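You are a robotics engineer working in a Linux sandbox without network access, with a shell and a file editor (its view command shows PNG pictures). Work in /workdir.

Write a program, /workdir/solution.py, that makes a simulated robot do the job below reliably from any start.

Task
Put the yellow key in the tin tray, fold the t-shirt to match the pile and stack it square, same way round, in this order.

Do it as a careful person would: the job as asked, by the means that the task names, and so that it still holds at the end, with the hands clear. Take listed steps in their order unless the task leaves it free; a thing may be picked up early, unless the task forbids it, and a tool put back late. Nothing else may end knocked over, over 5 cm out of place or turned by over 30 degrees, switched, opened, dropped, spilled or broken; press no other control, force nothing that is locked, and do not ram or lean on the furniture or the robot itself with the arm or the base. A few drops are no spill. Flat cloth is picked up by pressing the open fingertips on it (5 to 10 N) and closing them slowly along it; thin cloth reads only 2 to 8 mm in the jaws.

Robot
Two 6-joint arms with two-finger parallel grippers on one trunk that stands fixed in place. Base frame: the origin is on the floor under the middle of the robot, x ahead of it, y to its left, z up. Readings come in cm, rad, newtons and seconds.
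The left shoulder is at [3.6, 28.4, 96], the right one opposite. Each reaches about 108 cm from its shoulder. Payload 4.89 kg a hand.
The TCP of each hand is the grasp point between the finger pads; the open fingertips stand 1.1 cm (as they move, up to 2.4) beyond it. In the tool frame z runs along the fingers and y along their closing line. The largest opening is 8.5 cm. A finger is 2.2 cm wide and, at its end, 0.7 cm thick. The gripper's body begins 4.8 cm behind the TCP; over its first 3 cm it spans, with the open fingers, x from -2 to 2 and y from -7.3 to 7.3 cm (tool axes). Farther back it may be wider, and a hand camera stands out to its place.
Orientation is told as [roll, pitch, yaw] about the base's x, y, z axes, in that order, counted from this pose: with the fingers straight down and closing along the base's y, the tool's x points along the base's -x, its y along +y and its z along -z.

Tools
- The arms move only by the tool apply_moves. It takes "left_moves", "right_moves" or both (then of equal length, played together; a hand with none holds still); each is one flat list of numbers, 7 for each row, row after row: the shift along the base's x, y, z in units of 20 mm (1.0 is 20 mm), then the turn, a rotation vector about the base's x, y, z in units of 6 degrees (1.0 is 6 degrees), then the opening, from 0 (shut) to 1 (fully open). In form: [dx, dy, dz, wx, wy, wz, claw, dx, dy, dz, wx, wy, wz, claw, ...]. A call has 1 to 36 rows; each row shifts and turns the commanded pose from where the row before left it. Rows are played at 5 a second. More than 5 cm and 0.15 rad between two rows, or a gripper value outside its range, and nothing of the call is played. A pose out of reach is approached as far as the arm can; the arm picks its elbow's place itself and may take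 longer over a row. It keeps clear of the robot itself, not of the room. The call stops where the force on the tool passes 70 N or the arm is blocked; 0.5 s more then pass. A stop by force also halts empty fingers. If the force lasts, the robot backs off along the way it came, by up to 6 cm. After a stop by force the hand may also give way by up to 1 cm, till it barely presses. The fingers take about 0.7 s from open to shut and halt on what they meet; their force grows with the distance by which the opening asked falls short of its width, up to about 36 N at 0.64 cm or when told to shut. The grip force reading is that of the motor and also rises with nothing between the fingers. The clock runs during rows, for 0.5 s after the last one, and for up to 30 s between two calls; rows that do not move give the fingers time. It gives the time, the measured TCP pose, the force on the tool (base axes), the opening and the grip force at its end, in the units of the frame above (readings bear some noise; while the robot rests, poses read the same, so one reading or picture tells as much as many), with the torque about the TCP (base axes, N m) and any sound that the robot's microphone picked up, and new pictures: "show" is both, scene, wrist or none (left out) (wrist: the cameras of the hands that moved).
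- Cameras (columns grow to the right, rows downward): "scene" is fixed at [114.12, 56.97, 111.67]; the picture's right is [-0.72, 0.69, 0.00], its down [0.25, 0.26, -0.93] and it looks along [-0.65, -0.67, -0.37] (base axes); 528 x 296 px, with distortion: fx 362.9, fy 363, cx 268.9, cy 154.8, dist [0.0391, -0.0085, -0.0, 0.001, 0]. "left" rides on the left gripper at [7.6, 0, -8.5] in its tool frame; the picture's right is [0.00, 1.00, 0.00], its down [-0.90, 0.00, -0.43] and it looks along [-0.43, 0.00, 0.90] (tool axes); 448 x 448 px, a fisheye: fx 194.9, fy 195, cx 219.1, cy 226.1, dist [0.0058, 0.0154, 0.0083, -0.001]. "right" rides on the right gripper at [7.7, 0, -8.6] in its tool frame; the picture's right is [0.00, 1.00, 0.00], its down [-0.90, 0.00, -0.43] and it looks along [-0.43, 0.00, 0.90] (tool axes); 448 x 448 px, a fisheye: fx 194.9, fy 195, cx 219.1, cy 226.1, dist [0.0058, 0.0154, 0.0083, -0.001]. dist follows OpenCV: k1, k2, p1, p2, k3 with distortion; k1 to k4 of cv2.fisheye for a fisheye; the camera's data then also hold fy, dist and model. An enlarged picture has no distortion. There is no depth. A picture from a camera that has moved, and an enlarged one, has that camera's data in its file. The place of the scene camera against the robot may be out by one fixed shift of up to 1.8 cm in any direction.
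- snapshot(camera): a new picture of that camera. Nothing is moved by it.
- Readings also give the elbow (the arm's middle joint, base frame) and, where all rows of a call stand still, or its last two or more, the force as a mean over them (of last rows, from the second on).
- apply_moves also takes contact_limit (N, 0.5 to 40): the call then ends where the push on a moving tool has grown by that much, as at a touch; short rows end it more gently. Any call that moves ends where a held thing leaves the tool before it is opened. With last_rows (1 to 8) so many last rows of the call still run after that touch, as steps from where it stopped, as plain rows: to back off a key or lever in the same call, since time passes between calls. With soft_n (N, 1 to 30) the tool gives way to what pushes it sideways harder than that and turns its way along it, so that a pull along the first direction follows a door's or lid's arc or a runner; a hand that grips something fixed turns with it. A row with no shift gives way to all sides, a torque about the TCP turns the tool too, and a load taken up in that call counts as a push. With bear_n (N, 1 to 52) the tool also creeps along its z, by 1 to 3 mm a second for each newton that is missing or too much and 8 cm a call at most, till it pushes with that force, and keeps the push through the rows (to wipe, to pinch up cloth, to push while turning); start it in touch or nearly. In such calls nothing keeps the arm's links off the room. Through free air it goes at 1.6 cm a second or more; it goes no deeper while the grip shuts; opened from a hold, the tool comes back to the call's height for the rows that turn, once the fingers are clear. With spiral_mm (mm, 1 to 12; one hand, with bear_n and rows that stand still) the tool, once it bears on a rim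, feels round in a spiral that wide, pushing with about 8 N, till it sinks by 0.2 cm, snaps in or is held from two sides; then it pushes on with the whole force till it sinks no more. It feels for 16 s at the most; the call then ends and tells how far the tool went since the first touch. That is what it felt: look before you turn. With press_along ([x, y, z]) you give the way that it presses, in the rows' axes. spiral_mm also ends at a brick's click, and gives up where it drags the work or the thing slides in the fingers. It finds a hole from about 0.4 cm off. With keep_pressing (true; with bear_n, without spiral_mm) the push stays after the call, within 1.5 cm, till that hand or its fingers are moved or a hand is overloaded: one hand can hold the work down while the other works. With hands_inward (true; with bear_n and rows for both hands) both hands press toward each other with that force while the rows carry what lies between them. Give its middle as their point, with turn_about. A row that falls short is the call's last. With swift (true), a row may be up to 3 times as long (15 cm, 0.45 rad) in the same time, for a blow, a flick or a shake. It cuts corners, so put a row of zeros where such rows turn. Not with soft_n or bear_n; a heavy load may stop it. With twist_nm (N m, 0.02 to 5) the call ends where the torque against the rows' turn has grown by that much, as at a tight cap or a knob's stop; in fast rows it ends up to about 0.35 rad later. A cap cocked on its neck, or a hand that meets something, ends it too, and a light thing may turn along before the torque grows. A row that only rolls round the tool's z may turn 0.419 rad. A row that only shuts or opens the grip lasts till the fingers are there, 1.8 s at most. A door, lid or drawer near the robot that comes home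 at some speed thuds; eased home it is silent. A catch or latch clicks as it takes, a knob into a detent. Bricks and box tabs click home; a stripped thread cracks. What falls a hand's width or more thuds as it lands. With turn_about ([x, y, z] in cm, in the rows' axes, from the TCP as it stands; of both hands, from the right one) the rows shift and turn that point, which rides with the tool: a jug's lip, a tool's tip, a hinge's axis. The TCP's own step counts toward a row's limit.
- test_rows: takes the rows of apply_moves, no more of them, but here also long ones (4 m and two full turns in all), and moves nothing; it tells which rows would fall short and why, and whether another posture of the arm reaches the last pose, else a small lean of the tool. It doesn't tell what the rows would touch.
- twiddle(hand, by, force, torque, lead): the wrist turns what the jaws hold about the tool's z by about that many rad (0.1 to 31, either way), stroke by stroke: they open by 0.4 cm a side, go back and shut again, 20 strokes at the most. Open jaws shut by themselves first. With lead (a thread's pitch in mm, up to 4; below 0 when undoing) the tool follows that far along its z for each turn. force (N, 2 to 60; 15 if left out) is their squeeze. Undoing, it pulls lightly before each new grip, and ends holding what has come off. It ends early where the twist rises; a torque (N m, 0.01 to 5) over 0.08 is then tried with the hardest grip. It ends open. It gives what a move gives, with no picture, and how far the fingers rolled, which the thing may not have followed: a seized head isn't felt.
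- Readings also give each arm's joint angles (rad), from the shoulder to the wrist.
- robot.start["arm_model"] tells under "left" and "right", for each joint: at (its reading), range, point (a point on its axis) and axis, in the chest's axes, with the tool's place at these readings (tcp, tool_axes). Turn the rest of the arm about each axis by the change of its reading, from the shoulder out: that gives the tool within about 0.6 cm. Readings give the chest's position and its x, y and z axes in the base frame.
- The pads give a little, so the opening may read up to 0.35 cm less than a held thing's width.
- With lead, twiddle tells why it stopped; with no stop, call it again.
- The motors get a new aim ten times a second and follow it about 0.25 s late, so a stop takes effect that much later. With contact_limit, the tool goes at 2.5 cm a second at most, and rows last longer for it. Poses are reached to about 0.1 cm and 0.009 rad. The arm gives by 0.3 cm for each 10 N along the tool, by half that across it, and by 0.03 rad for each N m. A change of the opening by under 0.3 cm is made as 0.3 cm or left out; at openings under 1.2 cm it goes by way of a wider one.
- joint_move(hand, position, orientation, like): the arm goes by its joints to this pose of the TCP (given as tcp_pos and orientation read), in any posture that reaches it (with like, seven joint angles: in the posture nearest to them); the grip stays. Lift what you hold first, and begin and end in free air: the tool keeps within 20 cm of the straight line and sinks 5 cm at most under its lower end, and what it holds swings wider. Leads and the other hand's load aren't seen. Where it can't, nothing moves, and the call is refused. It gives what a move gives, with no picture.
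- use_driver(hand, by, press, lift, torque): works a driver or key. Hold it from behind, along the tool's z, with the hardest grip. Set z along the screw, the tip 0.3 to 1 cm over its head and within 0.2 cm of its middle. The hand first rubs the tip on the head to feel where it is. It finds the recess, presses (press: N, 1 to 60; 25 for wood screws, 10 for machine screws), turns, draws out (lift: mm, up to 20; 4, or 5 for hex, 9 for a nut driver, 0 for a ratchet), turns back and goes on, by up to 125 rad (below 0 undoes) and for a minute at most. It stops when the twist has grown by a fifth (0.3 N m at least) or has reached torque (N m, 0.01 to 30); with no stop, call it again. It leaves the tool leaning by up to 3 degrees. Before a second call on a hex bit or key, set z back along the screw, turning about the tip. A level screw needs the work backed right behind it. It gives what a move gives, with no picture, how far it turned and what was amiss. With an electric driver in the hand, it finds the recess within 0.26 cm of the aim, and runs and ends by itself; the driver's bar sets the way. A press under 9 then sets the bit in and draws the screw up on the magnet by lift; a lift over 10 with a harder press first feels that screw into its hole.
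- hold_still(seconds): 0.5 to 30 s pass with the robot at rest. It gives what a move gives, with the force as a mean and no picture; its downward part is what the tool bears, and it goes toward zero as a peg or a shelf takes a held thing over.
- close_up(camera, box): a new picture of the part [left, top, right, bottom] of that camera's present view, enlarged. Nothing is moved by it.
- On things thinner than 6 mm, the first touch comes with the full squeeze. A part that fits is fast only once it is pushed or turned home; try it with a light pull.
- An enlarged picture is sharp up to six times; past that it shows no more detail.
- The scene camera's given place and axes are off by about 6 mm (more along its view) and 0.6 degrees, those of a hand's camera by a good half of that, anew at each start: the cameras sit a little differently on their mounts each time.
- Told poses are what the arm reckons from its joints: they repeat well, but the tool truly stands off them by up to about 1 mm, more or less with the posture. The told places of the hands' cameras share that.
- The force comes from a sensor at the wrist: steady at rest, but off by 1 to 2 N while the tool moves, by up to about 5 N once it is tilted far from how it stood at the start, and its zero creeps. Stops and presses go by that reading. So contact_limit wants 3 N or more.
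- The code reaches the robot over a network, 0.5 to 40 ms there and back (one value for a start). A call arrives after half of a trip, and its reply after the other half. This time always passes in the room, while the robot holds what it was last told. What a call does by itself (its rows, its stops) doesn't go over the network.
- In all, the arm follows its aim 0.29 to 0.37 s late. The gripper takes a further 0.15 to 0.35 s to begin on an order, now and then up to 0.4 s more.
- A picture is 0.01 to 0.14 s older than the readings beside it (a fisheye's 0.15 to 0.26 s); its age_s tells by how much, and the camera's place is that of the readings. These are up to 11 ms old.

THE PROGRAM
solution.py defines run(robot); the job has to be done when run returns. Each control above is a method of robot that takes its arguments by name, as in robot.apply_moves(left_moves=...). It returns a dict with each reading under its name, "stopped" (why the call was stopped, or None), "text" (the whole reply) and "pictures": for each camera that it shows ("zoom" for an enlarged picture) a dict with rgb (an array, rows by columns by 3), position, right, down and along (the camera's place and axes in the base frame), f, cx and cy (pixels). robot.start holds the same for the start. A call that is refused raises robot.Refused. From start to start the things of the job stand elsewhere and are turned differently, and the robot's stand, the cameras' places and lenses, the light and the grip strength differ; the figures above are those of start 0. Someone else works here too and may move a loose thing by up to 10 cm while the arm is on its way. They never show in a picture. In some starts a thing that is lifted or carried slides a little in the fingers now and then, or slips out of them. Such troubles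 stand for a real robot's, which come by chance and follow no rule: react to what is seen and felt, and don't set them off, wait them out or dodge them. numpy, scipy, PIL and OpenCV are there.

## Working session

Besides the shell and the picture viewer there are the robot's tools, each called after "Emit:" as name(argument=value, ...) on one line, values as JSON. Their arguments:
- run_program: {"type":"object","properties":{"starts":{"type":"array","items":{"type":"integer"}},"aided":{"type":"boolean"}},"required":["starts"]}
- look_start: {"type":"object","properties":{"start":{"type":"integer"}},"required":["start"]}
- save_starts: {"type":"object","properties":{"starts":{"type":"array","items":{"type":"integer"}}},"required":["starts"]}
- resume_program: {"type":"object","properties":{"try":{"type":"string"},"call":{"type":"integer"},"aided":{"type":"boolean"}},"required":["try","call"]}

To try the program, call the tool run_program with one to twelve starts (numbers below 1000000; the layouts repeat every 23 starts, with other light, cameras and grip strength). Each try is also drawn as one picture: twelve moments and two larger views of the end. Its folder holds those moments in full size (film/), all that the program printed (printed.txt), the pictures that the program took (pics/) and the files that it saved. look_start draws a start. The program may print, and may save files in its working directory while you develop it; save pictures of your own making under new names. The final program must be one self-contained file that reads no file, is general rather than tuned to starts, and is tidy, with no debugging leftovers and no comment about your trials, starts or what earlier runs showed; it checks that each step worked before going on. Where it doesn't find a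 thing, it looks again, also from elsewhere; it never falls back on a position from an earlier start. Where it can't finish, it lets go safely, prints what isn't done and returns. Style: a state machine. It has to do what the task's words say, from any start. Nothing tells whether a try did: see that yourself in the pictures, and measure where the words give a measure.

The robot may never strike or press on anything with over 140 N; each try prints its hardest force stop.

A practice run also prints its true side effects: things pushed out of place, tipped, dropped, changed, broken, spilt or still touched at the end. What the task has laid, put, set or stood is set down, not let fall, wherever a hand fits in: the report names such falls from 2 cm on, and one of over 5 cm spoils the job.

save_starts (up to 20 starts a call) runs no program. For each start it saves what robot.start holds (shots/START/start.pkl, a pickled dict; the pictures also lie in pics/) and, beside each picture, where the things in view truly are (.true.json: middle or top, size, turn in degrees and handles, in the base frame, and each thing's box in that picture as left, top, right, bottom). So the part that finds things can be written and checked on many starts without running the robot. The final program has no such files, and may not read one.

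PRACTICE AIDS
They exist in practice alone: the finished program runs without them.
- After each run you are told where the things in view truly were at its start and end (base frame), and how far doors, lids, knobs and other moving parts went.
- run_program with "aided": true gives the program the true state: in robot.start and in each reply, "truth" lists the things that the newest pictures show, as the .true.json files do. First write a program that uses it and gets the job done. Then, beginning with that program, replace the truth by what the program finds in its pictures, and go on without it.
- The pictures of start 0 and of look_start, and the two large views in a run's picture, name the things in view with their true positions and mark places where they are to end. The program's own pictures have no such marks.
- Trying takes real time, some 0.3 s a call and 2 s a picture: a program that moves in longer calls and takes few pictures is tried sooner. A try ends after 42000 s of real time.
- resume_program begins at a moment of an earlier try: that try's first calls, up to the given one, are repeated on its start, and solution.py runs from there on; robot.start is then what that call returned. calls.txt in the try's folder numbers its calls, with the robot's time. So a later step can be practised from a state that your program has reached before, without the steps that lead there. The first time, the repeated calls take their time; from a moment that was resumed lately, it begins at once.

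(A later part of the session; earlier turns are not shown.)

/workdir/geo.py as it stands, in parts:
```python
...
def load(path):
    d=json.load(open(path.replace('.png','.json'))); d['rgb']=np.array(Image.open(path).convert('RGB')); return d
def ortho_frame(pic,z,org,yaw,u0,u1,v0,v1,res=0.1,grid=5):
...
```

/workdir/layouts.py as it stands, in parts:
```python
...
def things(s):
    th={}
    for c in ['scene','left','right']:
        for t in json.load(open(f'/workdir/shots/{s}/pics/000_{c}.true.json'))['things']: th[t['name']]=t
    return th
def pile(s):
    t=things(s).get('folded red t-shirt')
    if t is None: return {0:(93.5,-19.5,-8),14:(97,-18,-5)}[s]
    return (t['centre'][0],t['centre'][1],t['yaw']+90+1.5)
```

```bash
cd /workdir; cat src/c_move.py src/d_job.py
```

```text
# ---------------------------------------------------------------- moving

FINGER = 2.35           # from the TCP to the fingertips
FULL_OPENING = 8.5
TILTS = Rot.from_rotvec([(a, b, 0) for a in range(-56, 57, 4) for b in range(-56, 57, 4)], degrees=True)


@dataclass
class Goal:
    """Where a hand's fingertips go; None keeps the present attitude or opening."""
    tip: np.ndarray
    attitude: Rot = None
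    opening: float = None


def fingers(attitude):
    return attitude.apply(-UP)


class Arms:
    """Both arms: their readings, and moves that stay within reach and apart from each other."""

    def __init__(self, robot):
        self.robot = robot
        self.now = dict(robot.start)
        self.opening = {h: min(self.gap(h), FULL_OPENING) for h in HANDS}
        self.base = {h: np.add(self.now['chest position'], self.now['arm_model'][h]['point'][0]) for h in HANDS}
        self.floor = 0.0

    def attitude(self, hand):
        return Rot.from_euler('xyz', self.now[hand + '_orientation'])

    def tip(self, hand):
        return self.now[hand + '_tcp_pos'] + FINGER * fingers(self.attitude(hand))

    def gap(self, hand):
        return self.now[hand + '_finger_gap']

    def picture(self, hand):
        return self.robot.snapshot(camera=hand)['pictures'][hand]

    def links(self, hand, tip, attitudes):
        """For each attitude: the reach to spare, the camera's height, and balls that cover the arm."""
        side = 1 if hand == 'left' else -1
        base, z = self.base[hand], fingers(attitudes)
        palm, wrist = tip - 10.4 * z, tip - 26.55 * z
        camera = palm + attitudes.apply([-9, 0, 0])
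        x, y, _ = (wrist - base).T
        heading = np.arctan2(y, x) + side * np.arcsin(13.4 / np.maximum(np.hypot(x, y), 14))
        ahead = np.c_[np.cos(heading), np.sin(heading), 0 * x]
        across = np.cross(UP, ahead)
        link = np.cross(z, across)
        link /= np.linalg.norm(link, axis=1, keepdims=True)
        knuckle = wrist - 10 * link
        forearm = knuckle + side * 12.7 * across
        out, up = np.sum((knuckle - base) * ahead, 1), knuckle[:, 2] - base[2]
        span = np.hypot(out, up)
        rise = np.arctan2(up, out) + np.arccos(np.clip((span ** 2 + 42.5 ** 2 - 39.2 ** 2) / (85 * span), -1, 1))
        elbow = base + 42.5 * (np.cos(rise)[:, None] * ahead + np.sin(rise)[:, None] * UP)
        parts = [(palm, wrist - 3.2 * z, 4.0, 6), (camera, camera, 1.5, 1), (wrist, knuckle - 3 * link, 4.1, 4),
                 (knuckle, forearm, 4.3, 4), (forearm, elbow, 5.4, 9)]
        centres = np.concatenate([np.linspace(a, b, n, axis=1) for a, b, _, n in parts], axis=1)
        radii = np.concatenate([[radius] * n for _, _, radius, n in parts])
        return 81.7 - span, camera[:, 2], centres, radii

    def spare(self, hand, tip, attitude):
        return self.links(hand, tip, Rot.concatenate([attitude]))[0][0]

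    def lean(self, goals, fixed=None, spare=0.7):
        """Tilt the hands as little as it takes to reach their goals and to keep apart."""
        options = {}
        for hand, goal in {**(fixed or {}), **goals}.items():
            tilts = TILTS if hand in goals else Rot.identity(1)
            attitudes = tilts * goal.attitude
            reach, camera, centres, radii = self.links(hand, goal.tip, attitudes)
            cost = (np.degrees(tilts.magnitude()) ** 2 + 1e4 * np.maximum(0, spare - reach)
                    + 3e3 * np.maximum(0, self.floor + 3 - camera))
            keep = np.argsort(cost)[:60]
            options[hand] = (attitudes[keep], cost[keep], centres[keep])
        if len(options) == 1:
            return {h: Goal(g.tip, options[h][0][0], g.opening) for h, g in goals.items()}
        (_, cost_l, balls_l), (_, cost_r, balls_r) = options['left'], options['right']
        apart = cdist(balls_l.reshape(-1, 3), balls_r.reshape(-1, 3)).reshape(len(cost_l), len(radii), len(cost_r), -1)
        apart = (apart - radii[:, None, None] - radii).min((1, 3))
        cost = cost_l[:, None] + cost_r + 3e3 * np.maximum(0, 1.5 - apart)
        best = dict(zip(HANDS, np.unravel_index(cost.argmin(), cost.shape)))
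        return {h: Goal(g.tip, options[h][0][int(best[h])], g.opening) for h, g in goals.items()}

    def level(self, hand, tip, yaw):
        """An attitude that reaches a point with both fingertips at one height, or None."""
        leans = sorted(((t, p) for t in range(-30, 31, 5) for p in range(-38, 39, 2)),
                       key=lambda lean: 2 * lean[0] ** 2 + lean[1] ** 2)
        attitudes = Rot.concatenate([rot(yaw + turn, pitch) for turn, pitch in leans])
        good = np.flatnonzero(self.links(hand, tip, attitudes)[0] > 0.6)
        return attitudes[int(good[0])] if len(good) else None

    def move(self, *stops, step=4.8, **options):
        """Go through stops, each a goal for one or both hands, in rows of up to step cm."""
        state = {h: Goal(self.tip(h), self.attitude(h), self.opening[h]) for h in stops[0]}
        rows = {h: [] for h in state}
        for stop in stops + stops[-1:] * ('show' in options):
            legs = {}
            for hand, goal in stop.items():
                old = state[hand]
                new = state[hand] = Goal(goal.tip, old.attitude if goal.attitude is None else goal.attitude,
                                         old.opening if goal.opening is None else goal.opening)
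                shift = new.tip - old.tip - FINGER * (fingers(new.attitude) - fingers(old.attitude))
                legs[hand] = shift, (new.attitude * old.attitude.inv()).as_rotvec(degrees=True), old.opening, new.opening
            count = int(np.ceil(max(max(np.linalg.norm(shift) / step, np.linalg.norm(turn) / 8.3, 1)
                                    for shift, turn, _, _ in legs.values())))
            for hand, (shift, turn, first, last) in legs.items():
                rows[hand] += [[*shift / count / 2, *turn / count / 6, opening / FULL_OPENING]
                               for opening in np.linspace(first, last, count + 1)[1:]]
        for first in range(0, len(rows[hand]), 36):
            batch = {h: np.array(rows[h][first:first + 36]) for h in rows}
            reply = self.robot.apply_moves(**{h + '_moves': batch[h].ravel().tolist() for h in batch}, **options)
            self.now.update(reply)
            self.opening.update({h: batch[h][-1, 6] * FULL_OPENING for h in batch})
            if reply['stopped']:
                break
        if 'contact_limit' not in options and any(np.linalg.norm(self.tip(h) - state[h].tip) > 3 for h in state):
            raise Trouble('a hand did not get where it was sent')
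        return reply

    def shift(self, hands, offset, opening=None):
        """A stop at which hands stand shifted from where they are now."""
        return {h: Goal(self.tip(h) + offset, None, opening) for h in hands}

    def touch(self, hand, depth=3.0):
        """Lower a hand until it touches something."""
        if not self.move(self.shift([hand], -depth * UP), step=0.5, contact_limit=3.5)['stopped']:
            raise Trouble('the fingers found nothing to touch')


# ---------------------------------------------------------------- the job

PINCH = 3.6             # opening from which flat cloth is pinched
SCOOP = 5.0             # opening from which a folded edge is taken
PILE_HEIGHT = 4.1
HALF_WIDTH = 10.5
P = dict(du=1.5, slack=0.4, still=False, hem_in=2.2, land=1.9, alpha=25, advance=0.0, beta=35, lift=8, brush=0.0, gamma=55)


def hold(yaw, swing, skew, bend):
    """Attitude of a hand on a cloth's side edge.

    The cloth leaves the edge downward, or swung to the left; the fingers point into it, skewed
    ahead, and bent out of its plane.
    """
    return rot(yaw) * rot(roll=swing) * rot(pitch=skew) * rot(roll=bend)


class Job:
    """A state machine: each state does one step, checks it and returns the next state."""

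    def __init__(self, robot):
        self.arms = Arms(robot)
        self.table = self.edge = None
        self.shirt = self.pile = self.tray = self.key = self.packet = None

    # ---- shared moves

    def look(self, **places):
        """Hold hand cameras over points (x, y, height of the camera) and take their pictures."""
        goals = {h: Goal(np.add(place, [9.5, 0, -9.4]), rot(pitch=10), FULL_OPENING) for h, place in places.items()}
        reply = self.arms.move(self.arms.lean(goals), show='wrist')
        return {h: reply['pictures'][h] for h in places}

    def parked(self, hand):
        return {hand: Goal(np.array([52, 48 if hand == 'left' else -30, self.table + 28]), rot())}

    def pinch(self, hands, inward):
        """Press the open fingertips on the cloth and shut them along it."""
        arms = self.arms
        for hand in hands:
            arms.touch(hand)
        slide = inward * PINCH / 2 * P['still']
        stops = [arms.shift(hands, -0.24 * UP)]
        stops += [arms.shift(hands, (0.07 * t - 0.24) * UP + max(0, t - 0.2) * slide, PINCH * (1 - t)) for t in (0.25, 0.5, 0.75, 1)]
        stops += [arms.shift(hands, -0.17 * UP + slide)] * 2
        arms.move(*stops)

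    def check_grip(self, hands):
        if any(self.arms.gap(h) < 0.1 for h in hands):
            raise Trouble('the cloth is not in the fingers')

    def brush_off(self, hands, outward, rise=0.0):
        """Let go of an edge and stroke it flat on the way out."""
        arms = self.arms
        arms.move(*[arms.shift(hands, rise * UP + d * outward, 2.2) for d in (0.15, 0.4, 0.8, 4.5)],
                  arms.shift(hands, 4.5 * outward + 7 * UP - [2, 0, 0]), step=2.5)

    # ---- the key

    def survey(self):
        z = self.arms.base['left'][2]
        pictures = self.look(left=(68, 30, z + 22), right=(72, -16, z + 16))
        self.table = self.arms.floor = table_height(pictures)
        self.edge = table_edge(pictures['left'], self.table)
        self.shirt = find_shirt(pictures['left'], self.table)
        self.pile = find_pile(pictures['right'], self.table + PILE_HEIGHT - 0.8)
        self.key = find_key(self.around(pictures['right'], np.array([68, -8]), 1.2, 30))
        self.tray = find_tray(self.around(pictures['right'], np.array([68, -16]), 1.8, 30))
        for name in ('shirt', 'pile', 'key', 'tray'):
            if getattr(self, name) is None:
                raise Trouble(f'the {name} is not in view')
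        return self.take_key

    def around(self, picture, point, height, reach):
        frame = Frame(np.array([point[0], point[1], self.table + height]))
        return View(picture, frame, (-reach, reach), (-reach, reach))

    def take_key(self):
        arms = self.arms
        for _ in range(4):
            yaw = (self.key.yaw + 90) % 180 - 90
            above = self.key.at(-1.9, 0, 6)
            picture = arms.move({'right': Goal(above, rot(yaw), 5.0)}, show='wrist')['pictures']['right']
            self.key = find_key(self.around(picture, above, 1.2, 17))
            if self.key is None:
                raise Trouble('the key is not where it was')
            if np.linalg.norm(self.key.at(-1.9, 0, 6) - above) < 2:
                break
        head = self.key.at(-1.9, 0)
        yaw += (self.key.yaw - yaw + 90) % 180 - 90
        arms.move({'right': Goal(head + 3 * UP, rot(yaw))}, {'right': Goal(head + 0.2 * UP)}, step=3)
        arms.touch('right', 4)
        self.table = arms.floor = arms.tip('right')[2] + 0.25
        arms.move(arms.shift(['right'], 0.6 * UP), arms.shift(['right'], 0.6 * UP, 1.3))
        arms.move(arms.shift(['right'], 7 * UP))
        if not 1.5 < arms.gap('right') < 2.6:
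            raise Trouble('the key is not in the fingers')
        self.key_turn = self.key.yaw - yaw
        return self.put_key

    def put_key(self):
        arms = self.arms
        for _ in range(4):
            yaw = np.degrees(arms.attitude('right').as_euler('xyz')[2])
            yaw = min((self.tray.yaw + k for k in (-180, 0, 180) if abs(self.tray.yaw + k) < 115), key=lambda a: abs(a - yaw))
            above = Frame(self.tray.origin, yaw + self.key_turn).at(-1.9, 0, 7)
            picture = arms.move({'right': Goal(above, rot(yaw))}, show='wrist')['pictures']['right']
            old, self.tray = self.tray, find_tray(self.around(picture, above, 1.8, 20))
            if self.tray is None:
                raise Trouble('the tray is not where it was')
            if np.linalg.norm((self.tray.origin - old.origin)[:2]) < 2:
                break
        yaw += (self.tray.yaw - yaw + 90) % 180 - 90
        spot = Frame(self.tray.origin, yaw + self.key_turn).at(-1.9, 0, 0.2)
        arms.move({'right': Goal(spot + 3 * UP, rot(yaw))}, {'right': Goal(spot)}, step=3)
        arms.touch('right')
        arms.move(arms.shift(['right'], 0 * UP, 3.4), arms.shift(['right'], 6 * UP))
        return self.check_key

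    def check_key(self):
        picture = self.look(right=self.tray.at(0, 0, 22))['right']
        self.key = find_key(self.around(picture, self.tray.origin, 1.5, 25))
        self.tray = find_tray(self.around(picture, self.tray.origin, 1.8, 25))
        if self.key is None or self.tray is None:
            raise Trouble('the key and the tray are not both in view')
        if any(np.any(np.abs(self.tray.local(self.key.at(u, 0))[:2]) > [5.5, 4.2]) for u in (-3.5, 3.5)):
            raise Trouble('the key is not inside the tray')
        return self.see_shirt

    # ---- the shirt

    def shirt_view(self):
        x, y, _ = self.shirt.at(21, 0)
        picture = self.look(left=(min(x, 82), y, self.table + 40))['left']
        return View(picture, self.shirt.moved(w=self.table + 0.5 - self.shirt.origin[2]), (-12, 62), (-38, 38))

    def see_shirt(self):
        self.arms.move(self.parked('right'))
        self.shirt, share = fit_outline([self.shirt_view()], OUTLINE, self.shirt)
        self.shirt.origin[2] = self.table
        if share < 0.6:
            raise Trouble('the shirt is not where it was')
        return self.fold_right

    def fold_side(self, side, crease):
        """Turn one side in by its sleeve, so that the crease lies that far from the shirt's middle."""
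        arms, shirt = self.arms, self.shirt
        inward = shirt.along(0, -side)
        for u, v in ((37.3, 26), (35.5, 25), (33.5, 23.8)):
            spot = shirt.at(u, side * v)
            attitude = arms.level('left', spot, shirt.yaw)
            if attitude is not None:
                break
        else:
            raise Trouble('the sleeve is out of reach')
        arms.move({'left': Goal(spot + 6 * UP, attitude, PINCH)}, {'left': Goal(spot + 1.2 * UP)})
        self.pinch(['left'], inward)
        start = arms.tip('left')
        turn = attitude.as_euler('xyz', degrees=True)[2] - shirt.yaw
        travel = 2 * (v - PINCH / 2 - crease + P['slack'])
        end = start + travel * inward + shirt.along(P['du'], 0)
        end[2] = self.table + (1.7 if side < 0 else 2.1)
        stops = []
        for angle in np.linspace(0, np.pi, 9)[1:]:
            part = (1 - np.cos(angle)) / 2
            tip = start + (end - start) * part + 0.33 * travel * np.sin(angle) * UP
            ahead = arms.lean({'left': Goal(tip + 4.5 * part * inward, rot(shirt.yaw + turn * (1 - part), 0, side * 42 * part))})
            stops.append({'left': Goal(tip, ahead['left'].attitude)})
        arms.move(*stops, step=4)
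        self.check_grip(['left'])
        self.brush_off(['left'], inward, 0.4)

    def fold_right(self):
        self.fold_side(-1, HALF_WIDTH)
        view = self.shirt_view()
        self.shirt, share = fit_outline([view], OUTLINE[OUTLINE[:, 1] > -7], self.shirt)
        self.shirt.origin[2] = self.table
        right = self.edges(view)[0]
        print('right edge', right.round(1), 'share', round(share, 2))
        self.right_edge = -np.median(right)
        return self.fold_left

    def edges(self, view):
        """The right and left edge of the cloth along the shirt, from the shirt's middle line."""
        us = np.array([3.0, 12, 22, 32, 42])
        return [self.shirt.local(view.frame.at(us, v))[:, 1] for v in view.sides(view.cloth_at(25, 0), us)]

    def fold_left(self):
        self.fold_side(1, np.clip(2 * HALF_WIDTH - self.right_edge, HALF_WIDTH - 0.7, HALF_WIDTH + 0.7))
        view = self.shirt_view()
        self.shirt, share = fit_outline([view], OUTLINE[np.abs(OUTLINE[:, 1]) < 9], self.shirt)
        self.shirt.origin[2] = self.table
        right, left = self.edges(view)
        print('edges', right.round(1), left.round(1), 'share', round(share, 2))
        strip = view.cloth_at(25, 0)
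        us = np.linspace(4, 42, 20)
        slope, offset = np.polyfit(us, np.mean(view.sides(strip, us), 0), 1)
        hem = view.ends(strip, offset + np.array([7.4, -7.4]))[0]
        self.strip = view.frame.moved(hem.mean(), offset, -0.5, np.degrees(np.arctan(slope)))
        self.hem_spots = {h: view.frame.at(u + P['hem_in'], offset + v, -0.5) for h, u, v in zip(HANDS, hem, (7.4, -7.4))}
        return self.fold_hem

    def plan_drag(self):
        """Where the crease will lie once the strip is dragged within both arms' reach."""
        hem, tail = self.strip.at(2, 0), self.strip.at(38, 0)
        goal = np.array([max(31, self.edge - 18.5), 0, self.table])
        goal[1] = min(tail[1], hem[1] + (goal[0] - hem[0]) * np.tan(np.radians(self.strip.yaw)))
        for point in np.linspace(hem, goal, 12):
            tail = point + 36 * (tail - point) / np.linalg.norm(tail - point)
        return Frame(goal, np.degrees(np.arctan2(tail[1] - goal[1], tail[0] - goal[0]))).moved(21)

    def fold_hem(self):
        arms = self.arms
        crease = self.plan_drag()
        spin = {'left': rot(-90), 'right': rot(90)}

        def both(frame, u, w, pitch, beyond=0.0):
            goals = arms.lean({h: Goal(frame.at(u + beyond, v, w), rot(frame.yaw, pitch) * spin[h]) for h, v in zip(HANDS, (7.4, -7.4))})
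            return {h: Goal(goal.tip - frame.along(beyond, 0), goal.attitude) for h, goal in goals.items()}

        attitudes = {h: arms.level(h, self.hem_spots[h], self.strip.yaw + turn) for h, turn in zip(HANDS, (-90, 90))}
        arms.move(*[{h: Goal(self.hem_spots[h] + w * UP, attitudes[h], PINCH) for h in HANDS} for w in (7, 1.5)])
        self.pinch(HANDS, self.strip.along(1, 0))

        def arc(frame, angle):
            radius = 20.2 - 2.2 * np.sin(np.radians(angle))
            return both(frame, radius * np.cos(np.radians(angle)), P['land'] + (radius - P['land']) * np.sin(np.radians(angle)),
                        np.interp(angle, [0, 160], [-25, 20]), np.interp(angle, [0, 90], [4.5, 0]))

        reply = arms.move(arms.shift(HANDS, 3 * UP - self.strip.along(1, 0)), both(crease, -21, 6, 20),
                          *[arc(crease, angle) for angle in (135, 110, 85)], step=4, show='wrist')
        self.check_grip(HANDS)
        views = [View(reply['pictures'][h], crease.moved(w=0.4), (8, 40), (-20, 20)) for h in HANDS]
        far = np.median([view.ends(view.cloth_at(15, 0), np.linspace(-8, 8, 9))[1] for view in views])
        us = np.linspace(11, far - 4, 8)
        middle = (views[0].sides(views[0].cloth_at(15, 0), us)[1] + views[1].sides(views[1].cloth_at(15, 0), us)[0]) / 2
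        guess = crease.moved(far - 48.8, middle.mean())
        collar, share = fit_outline(views, OUTLINE[(np.abs(OUTLINE[:, 1]) < 9.5) & (OUTLINE[:, 0] > 40)], guess)
        neck = crease.local(collar.at(NECK, 0))
        print('crease', crease, 'far', far, 'middle', middle.round(1), 'neck', neck.round(1), 'yaw', collar.yaw - crease.yaw, 'share', share)
        turn = np.degrees(np.arctan(np.polyfit(us, middle, 1)[0]))
        crease = crease.moved(neck[0], middle[-1], turn=np.clip(turn, -6, 6)).moved(-23.5)
        arms.move(*[arc(crease, angle) for angle in (60, 40, 20, 0)], step=4)
        self.check_grip(HANDS)
        self.brush_off(HANDS, crease.along(1, 0), P['brush'])
        self.packet = crease.moved(12.2)
        return self.see_packet

    def see_packet(self):
        pictures = self.look(left=self.packet.at(0, 0, 30), right=self.pile.at(-2, 0, 30))
        for _ in range(2):
            view = View(pictures['right'], self.pile, (-22, 22), (-22, 22))
            self.pile, *self.pile_size = rectangle(view, view.cloth_at(0, 0))
            view = View(pictures['left'], self.packet.moved(w=0.8), (-22, 22), (-22, 22))
            self.packet, *self.size = rectangle(view, view.cloth_at(0, 0))
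            self.packet.origin[2] = self.table
        print('packet', self.packet, np.round(self.size, 1), 'pile', self.pile, np.round(self.pile_size, 1))
        us = np.array([3.2, 20.0]) - self.size[0] / 2
        self.edge_spots = {h: view.frame.at(u, v, -0.8) for h, u, v in zip(HANDS, us, view.sides(view.cloth_at(0, 0), us)[0])}
        return self.stack

    def stack(self):
        arms, packet = self.arms, self.packet
        pile = Frame(np.array([*self.pile.origin[:2], self.table + PILE_HEIGHT]), self.pile.yaw)
        skew = {'left': P['beta'], 'right': 0}
        half = self.size[1] / 2

        goals = arms.lean({h: Goal(self.edge_spots[h] + packet.along(0, 1.5), hold(packet.yaw, 90, skew[h], P['alpha'] - 90)) for h in HANDS})
        jaws = {h: goals[h].attitude.apply([0, 1, 0]) for h in HANDS}
        inward = {h: (jaws[h] - jaws[h][2] * UP) / np.hypot(*jaws[h][:2]) for h in HANDS}
        spots = {h: self.edge_spots[h] - 0.9 * inward[h] + SCOOP / 2 * jaws[h] for h in HANDS}
        ready = {h: Goal(spots[h] + 9 * UP, goals[h].attitude, SCOOP) for h in HANDS}
        arms.move({'left': ready['left']})
        arms.move({'right': ready['right']}, )
        arms.move({h: Goal(spots[h] + 1.6 * UP) for h in HANDS}, step=4)
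        for hand in HANDS:
            arms.touch(hand)
        arms.move(*[{h: Goal(arms.tip(h) - (0.15 + t * max(0, SCOOP / 2 * jaws[h][2] - 0.45)) * UP + t * P['advance'] * inward[h], None, SCOOP * (1 - t))
                     for h in HANDS} for t in (0, 0.25, 0.5, 0.75, 1, 1, 1)])
        held = {h: packet.local(arms.tip(h)) for h in HANDS}
        depth = {h: held[h][1] + half for h in HANDS}
        print('depth', depth)

        def both(frame, v, w, swing, bend, beyond=0.0):
            goals = arms.lean({h: Goal(frame.at(held[h][0], v + beyond, w), hold(frame.yaw, swing, skew[h], bend)) for h in HANDS})
            return {h: Goal(goal.tip - frame.along(0, beyond), goal.attitude) for h, goal in goals.items()}

        edge = np.mean([held[h][1] for h in HANDS])
        hang = half - edge
        arms.move(*[both(packet, edge + P['lift'] * part, w, swing, bend) for part, w, swing, bend in
                    ((0.1, 4, 75, -52), (0.45, 11, 45, -30), (0.85, 19, 20, -12), (1, hang + 7.5, 0, 0))], step=3)
        self.check_grip(HANDS)
        for start in np.arange(-half - 1.5, half):
            goal = both(pile, start, hang + 2, 0, 0)['left']
            if arms.spare('left', goal.tip, goal.attitude) > 0.4:
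                break
        short = max(0, start + half)
        print('start', start, 'short', short)
        arms.move(both(pile, start + 16, hang + 3.5, 0, 0), both(pile, start + 8, hang + 3.2, 0, 0),
                  *[both(pile, start, hang + 2, 0, 0)] * 3, step=3)
        end = short - edge
        g = P['gamma']
        arms.move(*[both(pile, start + (end - start) * part, 1.6 + (hang - 1.6) * height, swing, bend, 4.5 * part ** 3) for part, height, swing, bend in
                    ((0.06, 0.94, 0, 0), (0.33, 0.72, -12, 2), (0.6, 0.47, -30, g - 45), (0.84, 0.2, -60, g - 22), (1, 0, -90, g))], step=2.5)
        self.brush_off(HANDS, pile.along(0, 1), 0.1)
        return self.finish

    def finish(self):
        self.arms.move(self.parked('left'))
        self.look(right=self.pile.at(0, 0, 30))
        return None


def run(robot):
    job = Job(robot)
    state = job.survey
    while state:
        print('STATE', state.__name__, job.arms.now['time'])
        state = state()
```

```bash
cd /workdir; cat dev/spy.py dev/variants.py dev/mock2.py geo.py layouts.py
```

```text
import time as _time
class Spy:
    """Development only: logs every call and takes scene pictures while cloth is held."""
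    def __init__(s, robot):
        s.r = robot; s.start = robot.start; s.Refused = robot.Refused; s.n = 0
    def __getattr__(s, k): return getattr(s.r, k)
    def apply_moves(s, **kw):
        t = _time.time(); hands = [h for h in HANDS if h + '_moves' in kw]
        held = any(kw[h + '_moves'][-1] == 0 for h in hands)
        if held and SHOTS: kw['show'] = 'both'
        rep = s.r.apply_moves(**kw); s.n += 1
        print(f"  #{s.n} t={rep['time']:.1f} real={_time.time()-t:.0f} " + ' | '.join(f"{h[0]} {np.round(rep[h+'_tcp_pos'],1).tolist()} o={np.round(np.degrees(rep[h+'_orientation'])).astype(int).tolist()} f={rep[h+'_wrist_force']} gap={rep[h+'_finger_gap']} gf={rep[h+'_finger_force']}" for h in hands), ('STOP ' + str(rep['stopped'])[:60]) if rep['stopped'] else '', 'SHORT ' + rep['text'][:300] if 'short' in rep['text'] else '')
        return rep
SHOTS = True
KEYS = {57.36: 21, 70.47: 16, 69.14: 18, 59.6: 13, 54.5: 14, 51.52: 5, 52.18: 4, 58.86: 1, 59.05: 17, 52.24: 0, 64.94: 3, 54.27: 8}
_run = run
def run(robot):
    P.update(VARIANTS.get(round(robot.start['left_tcp_pos'][0], 2), {}))
    print(P)
    _run(Spy(robot))
_K = {0: 52.24, 1: 58.86, 2: 58.89, 3: 64.94, 4: 52.18, 5: 51.52, 6: 71.66, 7: 62.47, 8: 54.27, 9: 56.26, 10: 52.04, 11: 58.61, 12: 55.62, 13: 59.6, 14: 54.5, 15: 52.9, 16: 70.47, 17: 59.05, 18: 69.14, 19: 63.41, 20: 51.1, 21: 57.36, 22: 54.62}
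VARIANTS = {_K[s]: v for s, v in {
    1: dict(),
    7: dict(still=True, hem_in=1.3, advance=1.0),
    16: dict(still=True, alpha=12, lift=14),
    21: dict(hem_in=1.3, advance=1.0, lift=14),
    4: dict(still=True, du=2.2, gamma=45, advance=0.5),
    3: dict(du=2.2, hem_in=1.3, alpha=12),
    5: dict(still=True, hem_in=1.3, land=2.3),
    0: dict(land=2.3, advance=1.0),
    13: dict(still=True, advance=0.5),
    17: dict(still=True, hem_in=1.3, lift=3),
    10: dict(du=0.8, alpha=35, advance=0.5),
    12: dict(still=True, du=0.8, hem_in=1.3, alpha=35, lift=3),
}.items()}
"""Kinematic stand-in with drawn pictures, only to catch errors before a slow run."""
import sys, pickle, numpy as np, cv2, time
sys.path.insert(0,'/workdir')
from layouts import things, pile
G={}
src=open('/workdir/solution.py').read(); exec(compile(src,'solution.py','exec'),G)
Rot,Frame,HO=G['Rot'],G['Frame'],G['HALF_OUTLINE']
jobs=[]; J=G['Job']; init=J.__init__
def i2(s,r): init(s,r); jobs.append(s)
J.__init__=i2
def rect(a,b,c,d): return np.array([(a,c),(b,c),(b,d),(a,d)],float)
class Mock:
    class Refused(Exception): pass
    def __init__(s,n):
        s.start=pickle.load(open(f'/workdir/shots/{n}/start.pkl','rb')); s.s=dict(s.start); T=things(n)
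        c=np.array(T['red t-shirt']['own_corners']); ax=(c[2]+c[3]-c[0]-c[1])
        s.F=Frame(np.array([*(c[0]+c[1])[:2]/2,74.3]),np.degrees(np.arctan2(ax[1],ax[0])))
        p={0:(91.4,-22.3,-2),14:(93.5,-16.5,17)}.get(n,pile(n)); s.G=Frame(np.array([p[0],p[1],77.3]),p[2])
        s.K=Frame(np.array([*T['yellow key']['centre'][:2],75.2]),T['yellow key']['yaw']+90); s.T=Frame(np.array([*T['tin tray']['centre'][:2],75.8]),T['tin tray']['yaw'])
        s.edge={4:45,2:45,16:45,22:45,15:45,0:55,5:55,8:55,10:55,20:55,13:60,14:60}.get(n,50); s.stage=0; s.claw={'left':1,'right':1}; s.worst={}; s.key=True
        k=s.start['pictures']['left']; c,r=np.meshgrid(np.arange(448),np.arange(448)); x=(c-k['cx'])/k['f']; y=(r-k['cy'])/k['fy']; t=np.hypot(x,y)+1e-9
        s.ray=np.stack([x/t*np.sin(t),y/t*np.sin(t),np.cos(t)],-1); s.k=k
    def render(s,h):
        R=Rot.from_euler('xyz',s.s[h+'_orientation'])*Rot.from_euler('y',180,degrees=True); p=np.array(s.s[h+'_tcp_pos'])+R.apply([7.6,0,-8.5])
        A=R.apply([[0,1,0],[-.902,0,-.431],[-.431,0,.902]]); d=s.ray@A; im=np.full((448,448,3),(50,35,28),np.uint8)
        def draw(F,poly,col):
            t=(F.origin[2]-p[2])/np.minimum(d[...,2],-1e-3); uv=F.local((p+d*t[...,None]).reshape(-1,3))[:,:2].reshape(448,448,2)
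            m=np.zeros((1500,1500),np.uint8); cv2.fillPoly(m,[np.round((poly+[10,75])*10).astype(np.int32)+[100,0]][:1] if 0 else [np.round((poly+[20,60])*10).astype(np.int32)],1)
            q=((uv+[20,60])*10).astype(np.float32); im[cv2.remap(m,q[...,0],q[...,1],cv2.INTER_NEAREST)>0]=col
        draw(Frame(np.array([0,0,74.])),rect(s.edge,s.edge+76,-50,75),(220,220,215))
        full=np.vstack([HO,HO[::-1]*[1,-1]]); st=s.stage
        if st>=1: full[:,1]=np.maximum(full[:,1],-10.6)
        if st>=2: full[:,1]=np.minimum(full[:,1],10.6)
        if st==3: full[:,0]=np.maximum(full[:,0],25.5)
        if st<4: draw(s.F,full,(205,95,85))
        draw(s.G,rect(-11.6,11.6,-10.5,10.5),(205,95,85))
        draw(s.T,rect(-5.5,5.5,-4.25,4.25),(70,70,70)); draw(s.T,rect(-4.9,4.9,-3.65,3.65),(170,170,170))
        if s.key:
            for r,c in ((rect(-3.9,.4,-1,1),(230,190,60)),(rect(0,3.9,-.5,.5),(230,190,60)),(rect(-3,-.3,-.7,.7),(230,230,230))): draw(s.K,r,c)
        return dict(s.k,rgb=im,position=p,right=A[0],down=A[1],along=A[2],dist=np.zeros(4))
    def snapshot(s,camera): return dict(s.s,pictures={camera:s.render(camera)})
    def note(s,k,v):
        if v<s.worst.get(k,(1e9,))[0]: s.worst[k]=(round(float(v),1),round(s.s['time']))
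    def apply_moves(s,show='none',contact_limit=None,**kw):
        H=[h for h in ('left','right') if h+'_moves' in kw]; rows={h:np.array(kw[h+'_moves']).reshape(-1,7) for h in H}; A=jobs[-1].arms; s.s['stopped']=None
        n=len(rows[H[0]]); assert n<=36 and all(len(r)==n for r in rows.values())
        P={h:(np.array(s.s[h+'_tcp_pos']),Rot.from_euler('xyz',s.s[h+'_orientation'])) for h in ('left','right')}
        for i in range(n):
            for h in H:
                r=rows[h][i]; assert np.linalg.norm(r[:3])*2<=5 and np.radians(np.linalg.norm(r[3:6])*6)<=0.15 and 0<=r[6]<=1,r
                P[h]=(P[h][0]+2*r[:3],Rot.from_rotvec(np.radians(6*r[3:6]))*P[h][1])
                if s.claw[h]==0 and r[6]>0 and h=='left': s.stage+=1
                if h=='right' and abs(s.claw[h]*8.5-1.3)<.01 and r[6]*8.5>2:
                    s.K=Frame(s.T.origin-[0,0,.4],s.T.yaw); s.key=True
                s.claw[h]=r[6]
            L={h:A.links(h,P[h][0]+2.35*P[h][1].apply([0,0,-1]),Rot.concatenate([P[h][1]])) for h in P}
            for h in H:
                s.note('reach'+h[0],L[h][0][0]); s.note('cam',L[h][1][0]-74)
                x=P[h][1].apply([1,0,0]); lk=L[h][2][0,7]-L[h][2][0,10]; z=P[h][1].apply([0,0,-1]); s.note('j6',175-abs(np.degrees(np.arctan2(np.cross(lk,x)@z,lk@x)))); s.note('x',P[h][0][0])
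            s.note('apart',(G['cdist'](L['left'][2][0],L['right'][2][0])-L['left'][3][:,None]-L['right'][3]).min())
            if s.stage==2 and s.claw['left']==0 and len(H)==2:
                hd=(P['left'][0]+P['right'][0])/2; tail=s.F.at(38,0); v=(tail-hd)[:2]
                if np.linalg.norm(v)>36: s.F=Frame(np.array([*hd[:2],74.3]),np.degrees(np.arctan2(v[1],v[0]))).moved(-2)
            if contact_limit:
                p,R=P[H[0]]; low=min((p+R.apply([0,k*s.claw[H[0]]*4.25,-2.15]))[2] for k in (-1,1))
                if low<74.2+(0.6 if abs(s.claw[H[0]]*8.5-1.3)<.01 else 0): s.s['stopped']='touch'; break
        for h in H:
            s.s[h+'_tcp_pos']=P[h][0].round(2).tolist(); s.s[h+'_orientation']=P[h][1].as_euler('xyz').round(3).tolist(); g=s.claw[h]*8.5
            s.s[h+'_finger_gap']=1.88 if abs(g-1.3)<.01 else round(max(0.3,g),2)
            if abs(g-1.3)<.01: s.key=False
        s.s['time']+=(i+1)*0.2+0.5
        return dict(s.s,text='',pictures={h:s.render(h) for h in H} if show!='none' else {})
if __name__=='__main__':
    import io,contextlib,traceback
    G['SHOTS']=False
    for n in map(int,sys.argv[2:]):
        m=Mock(n); o=io.StringIO()
        try:
            with contextlib.redirect_stdout(o): G['run'](m)
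        except Exception: o.write(traceback.format_exc()[-700:]); print(o.getvalue()[-1100:])
        if sys.argv[1]=='v': print(o.getvalue())
        print(n,'t',round(m.s['time']),m.worst,[l for l in o.getvalue().split('\n') if l.startswith('start')],'packet',np.round([*jobs[-1].packet.origin[:2],jobs[-1].packet.yaw]) if jobs[-1].packet else None)
import numpy as np, cv2
def project(pic, P):
    P=np.asarray(P,float); d=P-np.asarray(pic['position'])
    x=d@np.asarray(pic['right']); y=d@np.asarray(pic['down']); z=d@np.asarray(pic['along'])
    m=pic.get('model'); k=pic.get('dist'); fy=pic.get('fy',pic['f'])
    if m=='fisheye':
        r=np.hypot(x,y)+1e-9; th=np.arctan2(r,z); t2=th*th
        td=th*(1+t2*(k[0]+t2*(k[1]+t2*(k[2]+t2*k[3]))))
        u=x/r*td; v=y/r*td
    else:
        z=np.where(z>1e-3,z,1e-3)
        u=x/z; v=y/z
        if k is not None and m=='radial':
            r2=np.minimum(u*u+v*v,3); g=1+r2*(k[0]+r2*(k[1]+r2*k[4]))
            u,v=u*g+2*k[2]*u*v+k[3]*(r2+2*u*u), v*g+k[2]*(r2+2*v*v)+2*k[3]*u*v
    return np.stack([pic['f']*u+pic['cx'], fy*v+pic['cy']],-1)
def ortho(pic,z,x0=35,x1=130,y0=-60,y1=80,res=0.2):
    xs=np.arange(x1,x0,-res); ys=np.arange(y1,y0,-res)
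    X,Y=np.meshgrid(xs,ys,indexing='ij')
    uv=project(pic,np.stack([X,Y,np.full_like(X,z)],-1)).astype(np.float32)
    return cv2.remap(pic['rgb'],uv[...,0],uv[...,1],cv2.INTER_CUBIC)
import json
from PIL import Image
def load(path):
    d=json.load(open(path.replace('.png','.json'))); d['rgb']=np.array(Image.open(path).convert('RGB')); return d
def ortho_frame(pic,z,org,yaw,u0,u1,v0,v1,res=0.1,grid=5):
    us=np.arange(u1,u0,-res); vs=np.arange(v1,v0,-res)
    U,V=np.meshgrid(us,vs,indexing='ij'); c,s=np.cos(np.radians(yaw)),np.sin(np.radians(yaw))
    uv=project(pic,np.stack([org[0]+U*c-V*s,org[1]+U*s+V*c,np.full_like(U,z)],-1)).astype(np.float32)
    im=cv2.remap(pic['rgb'],uv[...,0],uv[...,1],cv2.INTER_CUBIC)
    if grid:
        for u in np.arange(np.ceil(u0/grid)*grid,u1,grid):
            for v in np.arange(np.ceil(v0/grid)*grid,v1,grid):
                cv2.circle(im,(int(round((v1-v)/res)),int(round((u1-u)/res))),1 if (u or v) else 3,(0,0,255),-1)
            cv2.putText(im,str(int(u)),(0,int((u1-u)/res)+4),0,0.35,(0,120,0),1)
        for v in np.arange(np.ceil(v0/grid)*grid,v1,grid):
            cv2.putText(im,str(int(v)),(int((v1-v)/res)-8,10),0,0.35,(0,120,0),1)
    return im
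import json, numpy as np
def things(s):
    th={}
    for c in ['scene','left','right']:
        for t in json.load(open(f'/workdir/shots/{s}/pics/000_{c}.true.json'))['things']: th[t['name']]=t
    return th
def pile(s):
    t=things(s).get('folded red t-shirt')
    if t is None: return {0:(93.5,-19.5,-8),14:(97,-18,-5)}[s]
    return (t['centre'][0],t['centre'][1],t['yaw']+90+1.5)
```

```bash
cd /workdir; ls runs/010_start10 runs/010_start10/pics runs/010_start5/pics | tr '\n' ' '; echo; cat runs/010_start10/printed.txt | cut -c1-260 | tail -22; cat mont.py; python3 - <<'E'
from layouts import *
for s in range(23):
    T=things(s); k=T['yellow key']; t=T['tin tray']
    print(s, np.round(k['centre'][:2]), round(k['yaw']), np.round(t['centre'][:2]), round(t['yaw']), np.round(pile(s)), [n for n in T if n not in ('yellow key','tin tray','red t-shirt','folded red t-shirt')])
E
```

```text
runs/010_start10: calls.txt film film.png pics printed.txt solution.py  runs/010_start10/pics: 000_left.json 000_left.png 000_right.json 000_right.png 000_scene.json 000_scene.png 001_left.json 001_left.png 001_right.json 001_right.png 002_right.json 002_right.png 009_right.json 009_right.png 014_right.json 014_right.png  runs/010_start5/pics: 000_left.json 000_left.png 000_right.json 000_right.png 000_scene.json 000_scene.png 001_left.json 001_left.png 001_right.json 001_right.png 002_right.json 002_right.png 009_right.json 009_right.png 014_right.json 014_right.png 017_left.json 017_left.png 021_left.json 021_left.png 021_scene.json 021_scene.png 022_left.json 022_left.png 022_scene.json 022_scene.png 024_left.json 024_left.png 028_left.json 028_left.png 028_scene.json 028_scene.png 029_left.json 029_left.png 029_scene.json 029_scene.png 031_left.json 031_left.png 036_left.json 036_left.png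 036_right.json 036_right.png 036_scene.json 036_scene.png 037_left.json 037_left.png 037_right.json 037_right.png 037_scene.json 037_scene.png 
  #5 t=11.4 real=6 r [66.7, -6.4, 76.7] o=[0, 0, 12] f=[-0.1, 0.1, 0.0] gap=2.0 gf=24.7  
  #6 t=12.4 real=4 r [66.6, -6.4, 83.7] o=[0, 0, 12] f=[-0.2, 0.2, -0.7] gap=2.0 gf=24.6  
STATE put_key 12.4
  #7 t=15.5 real=11 r [65.0, -23.5, 84.9] o=[0, 0, 90] f=[-0.4, 0.4, 0.1] gap=1.08 gf=0.1 STOP stopped in row 11 (right hand): the held thing left the tool 
  #8 t=17.0 real=4 r [64.4, -23.8, 78.4] o=[0, 0, 90] f=[-0.3, 0.1, 0.4] gap=1.28 gf=0.1  
  #9 t=18.6 real=5 r [64.4, -23.8, 76.8] o=[0, 0, 90] f=[0.2, 0.6, 1.2] gap=1.28 gf=0.0 STOP stopped in row 5 (right hand): the force on the tool changed 
  #10 t=20.2 real=4 r [64.4, -23.8, 82.8] o=[0, 0, 90] f=[-0.1, 0.3, -0.1] gap=3.36 gf=0.0  
STATE check_key 20.2
  #11 t=23.3 real=8 r [73.6, -21.9, 90.8] o=[0, -10, 0] f=[0.3, -0.2, 0.3] gap=8.52 gf=0.0  
Traceback (most recent call last):
  File "solution.py", line 773, in run
    _run(Spy(robot))
    ~~~~^^^^^^^^^^^^
  File "solution.py", line 751, in run
    state = state()
  File "solution.py", line 559, in check_key
    raise Trouble('the key is not inside the tray')
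<run_path>.Trouble: the key is not inside the tray
import sys
from PIL import Image, ImageDraw
def mont(files,out,cols=3,h=448):
    import os; files=[f for f in files if os.path.exists(f)]
    ims=[Image.open(f).convert('RGB') for f in files]
    ims=[i.resize((int(i.width*h/i.height),h),Image.LANCZOS) for i in ims]
    rows=[list(zip(ims,files))[a:a+cols] for a in range(0,len(ims),cols)]
    W=max(sum(i.width for i,_ in r) for r in rows)
    o=Image.new('RGB',(W,h*len(rows)))
    for k,r in enumerate(rows):
        x=0
        for i,f in r:
            o.paste(i,(x,k*h)); ImageDraw.Draw(o).text((x+3,k*h+3),f.split('/')[-1],fill=(255,255,0)); x+=i.width
    o.save(out)
if __name__=='__main__':
    mont(sys.argv[4:],sys.argv[1],int(sys.argv[2]),int(sys.argv[3]))
0 [ 68. -16.] 66 [ 65. -27.] -90 [ 94. -20.  -8.] ['key tray']
1 [59. -4.] 12 [ 60. -22.] -90 [ 85. -18.   8.] ['key tray']
2 [56.  3.] 175 [ 55. -17.] -90 [ 81. -17. -12.] ['key tray']
3 [60.  5.] 97 [57. -8.] 11 [ 83.  -8. -12.] ['key tray']
4 [ 50. -10.] -152 [ 55. -27.] -90 [ 86. -24. -18.] ['key tray']
5 [62.  2.] 111 [ 65. -12.] -90 [ 90. -11. -14.] ['key tray']
6 [63. -4.] -139 [ 60. -17.] -90 [ 87. -18.  -0.] ['key tray']
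7 [61. -5.] -78 [ 60. -22.] -90 [ 82. -17.   6.] ['key tray']
8 [70.  9.] 40 [ 65. -12.] -90 [ 89. -10. -16.] ['key tray']
9 [61.  6.] -34 [ 60. -17.] -90 [ 86. -15. -20.] ['key tray']
10 [68. -6.] -78 [ 65. -22.] -90 [ 85. -23.  -0.] ['key tray']
11 [ 60. -10.] 3 [ 60. -22.] -90 [ 85. -18. -20.] ['key tray']
12 [57.  2.] -94 [ 60. -17.] -90 [ 87. -17.   8.] ['key tray']
13 [74. -3.] -87 [ 70. -27.] -90 [ 92. -32. -10.] ['key tray']
14 [67. -0.] 131 [ 70. -17.] -90 [ 97 -18  -5] ['key tray']
15 [61. -8.] 20 [ 60. -22.] -90 [ 85. -22. -18.] ['key tray']
16 [54. -4.] 170 [ 55. -27.] -90 [ 80. -28.  12.] ['key tray']
17 [ 68. -19.] 48 [ 60. -32.] -90 [ 94. -28.   4.] ['key tray']
18 [ 60. -18.] 97 [ 60. -29.] -141 [ 90. -31.  -2.] ['key tray']
19 [ 64. -14.] -135 [ 60. -27.] -90 [ 88. -23.   2.] ['key tray']
20 [60. -4.] 10 [ 65. -27.] -90 [ 88. -25. -26.] ['key tray']
21 [67. -4.] -78 [ 60. -27.] -90 [ 91. -22.   8.] ['key tray']
22 [ 57. -12.] -127 [ 55. -27.] -90 [ 82. -28.  12.] ['key tray']
```

```bash
cd /workdir; python3 mont.py view/a.png 4 330 runs/010_start5/pics/002_right.png runs/010_start5/pics/009_right.png runs/010_start5/pics/014_right.png runs/010_start5/pics/001_right.png runs/010_start10/pics/002_right.png runs/010_start10/pics/009_right.png runs/010_start10/pics/014_right.png runs/010_start4/pics/001_right.png runs/010_start5/pics/017_left.png runs/010_start5/pics/024_left.png runs/010_start5/pics/031_left.png runs/010_start17/pics/031_left.png
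```

```text
(no output)
```

View /workdir/view/a.png

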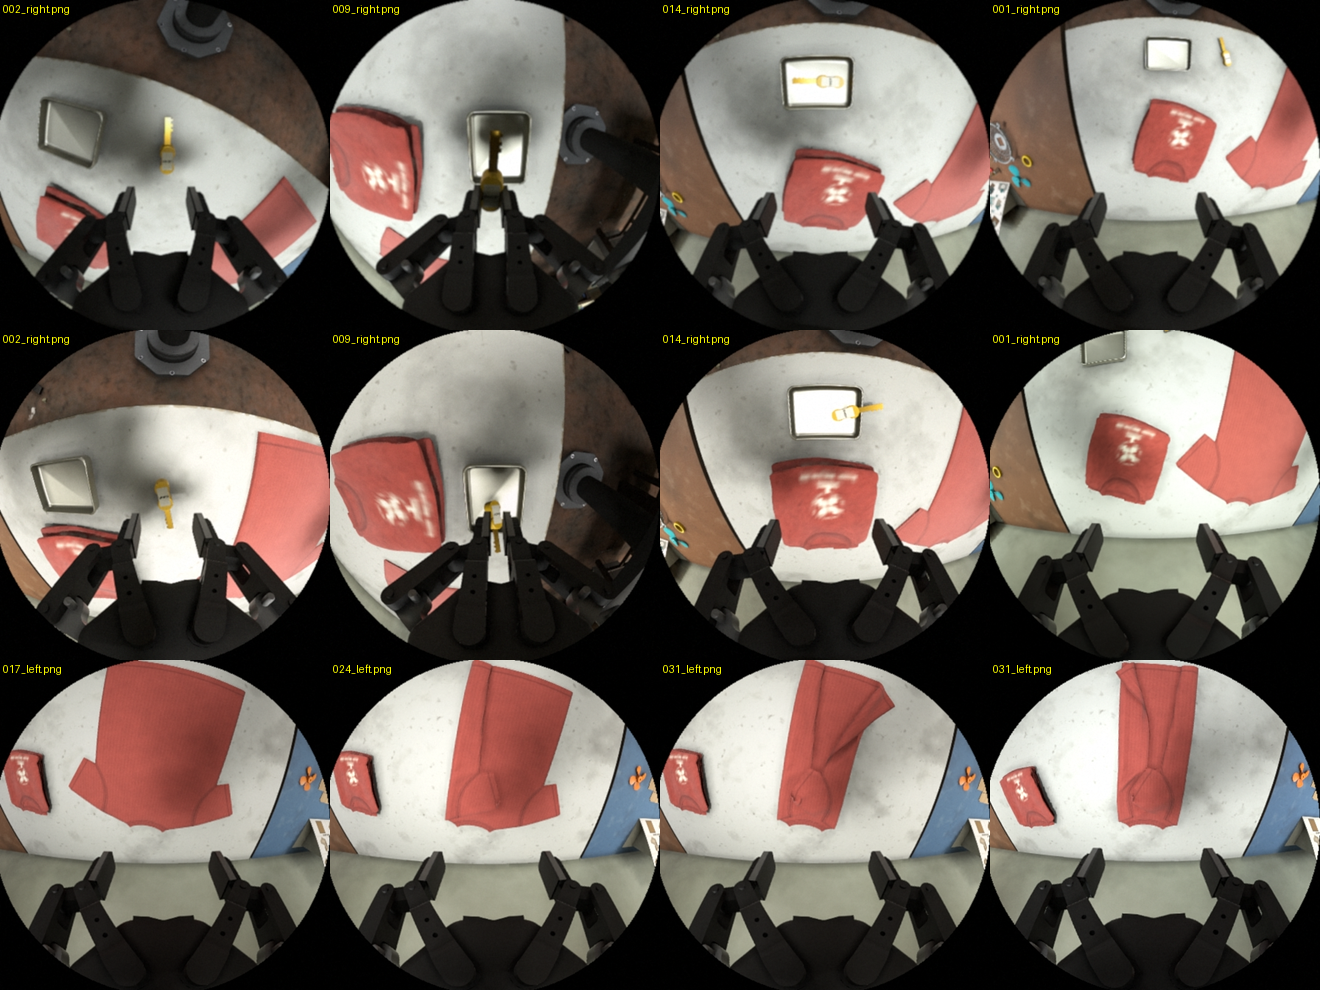

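```bash
cd /workdir; grep -n "def side\|def fold_side" -A32 dev/lib2.py | head -70; grep -n "du\b\|du=" dev/e4.py dev/e5.py dev/e6.py | cut -c1-220 | head -20; ls runs/005_start5/pics | tr '\n' ' '
```

```text
000_left.json 000_left.png 000_right.json 000_right.png 000_scene.json 000_scene.png 003_left.json 003_left.png 005_left.json 005_left.png 008_left.json 008_left.png 008_scene.json 008_scene.png 011_left.json 011_left.png 013_left.json 013_left.png 016_left.json 016_left.png 016_scene.json 016_scene.png 019_left.json 019_left.png 019_scene.json 019_scene.png 020_left.json 020_left.png 020_scene.json 020_scene.png 021_left.json 021_left.png 021_scene.json 021_scene.png 023_left.json 023_left.png 023_right.json 023_right.png 023_scene.json 023_scene.png 027_right.json 027_right.png 027_scene.json 027_scene.png 028_right.json 028_right.png 028_scene.json 028_scene.png 029_right.json 029_right.png 029_scene.json 029_scene.png 030_left.json 030_left.png 030_right.json 030_right.png 030_scene.json 030_scene.png 031_right.json 031_right.png 031_scene.json 031_scene.png 032_left.json 032_left.png 033_right.json 033_right.png 033_scene.json 033_scene.png 035_right.json 035_right.png 035_scene.json 035_scene.png 
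```

```bash
cd /workdir; cat > dev/strip.py <<'E'
import sys, numpy as np, cv2
sys.path.insert(0,'/workdir')
from geo import *; from layouts import *
def shirt(n):
    c=np.array(things(n%23)['red t-shirt']['own_corners']); ax=(c[2]+c[3]-c[0]-c[1])
    return (c[0]+c[1])[:2]/2, np.degrees(np.arctan2(ax[1],ax[0]))
if __name__=='__main__':
    ims=[]
    for a in sys.argv[1:]:
        run,k=a.split(':'); n=int(run.split('start')[1]); o,y=shirt(n)
        im=ortho_frame(load(f'runs/{run}/pics/{k}_left.png'),74.5,o,y,-4,54,-19,19,0.13)
        im=np.ascontiguousarray(im); cv2.putText(im,a,(20,30),0,0.45,(0,0,0),1); ims.append(im)
    Image.fromarray(np.hstack(ims)).save('view/a.png')
E
python3 dev/strip.py 010_start5:024 010_start5:031 010_start17:024 010_start17:031 010_start16:031
```

```text
(no output)
```

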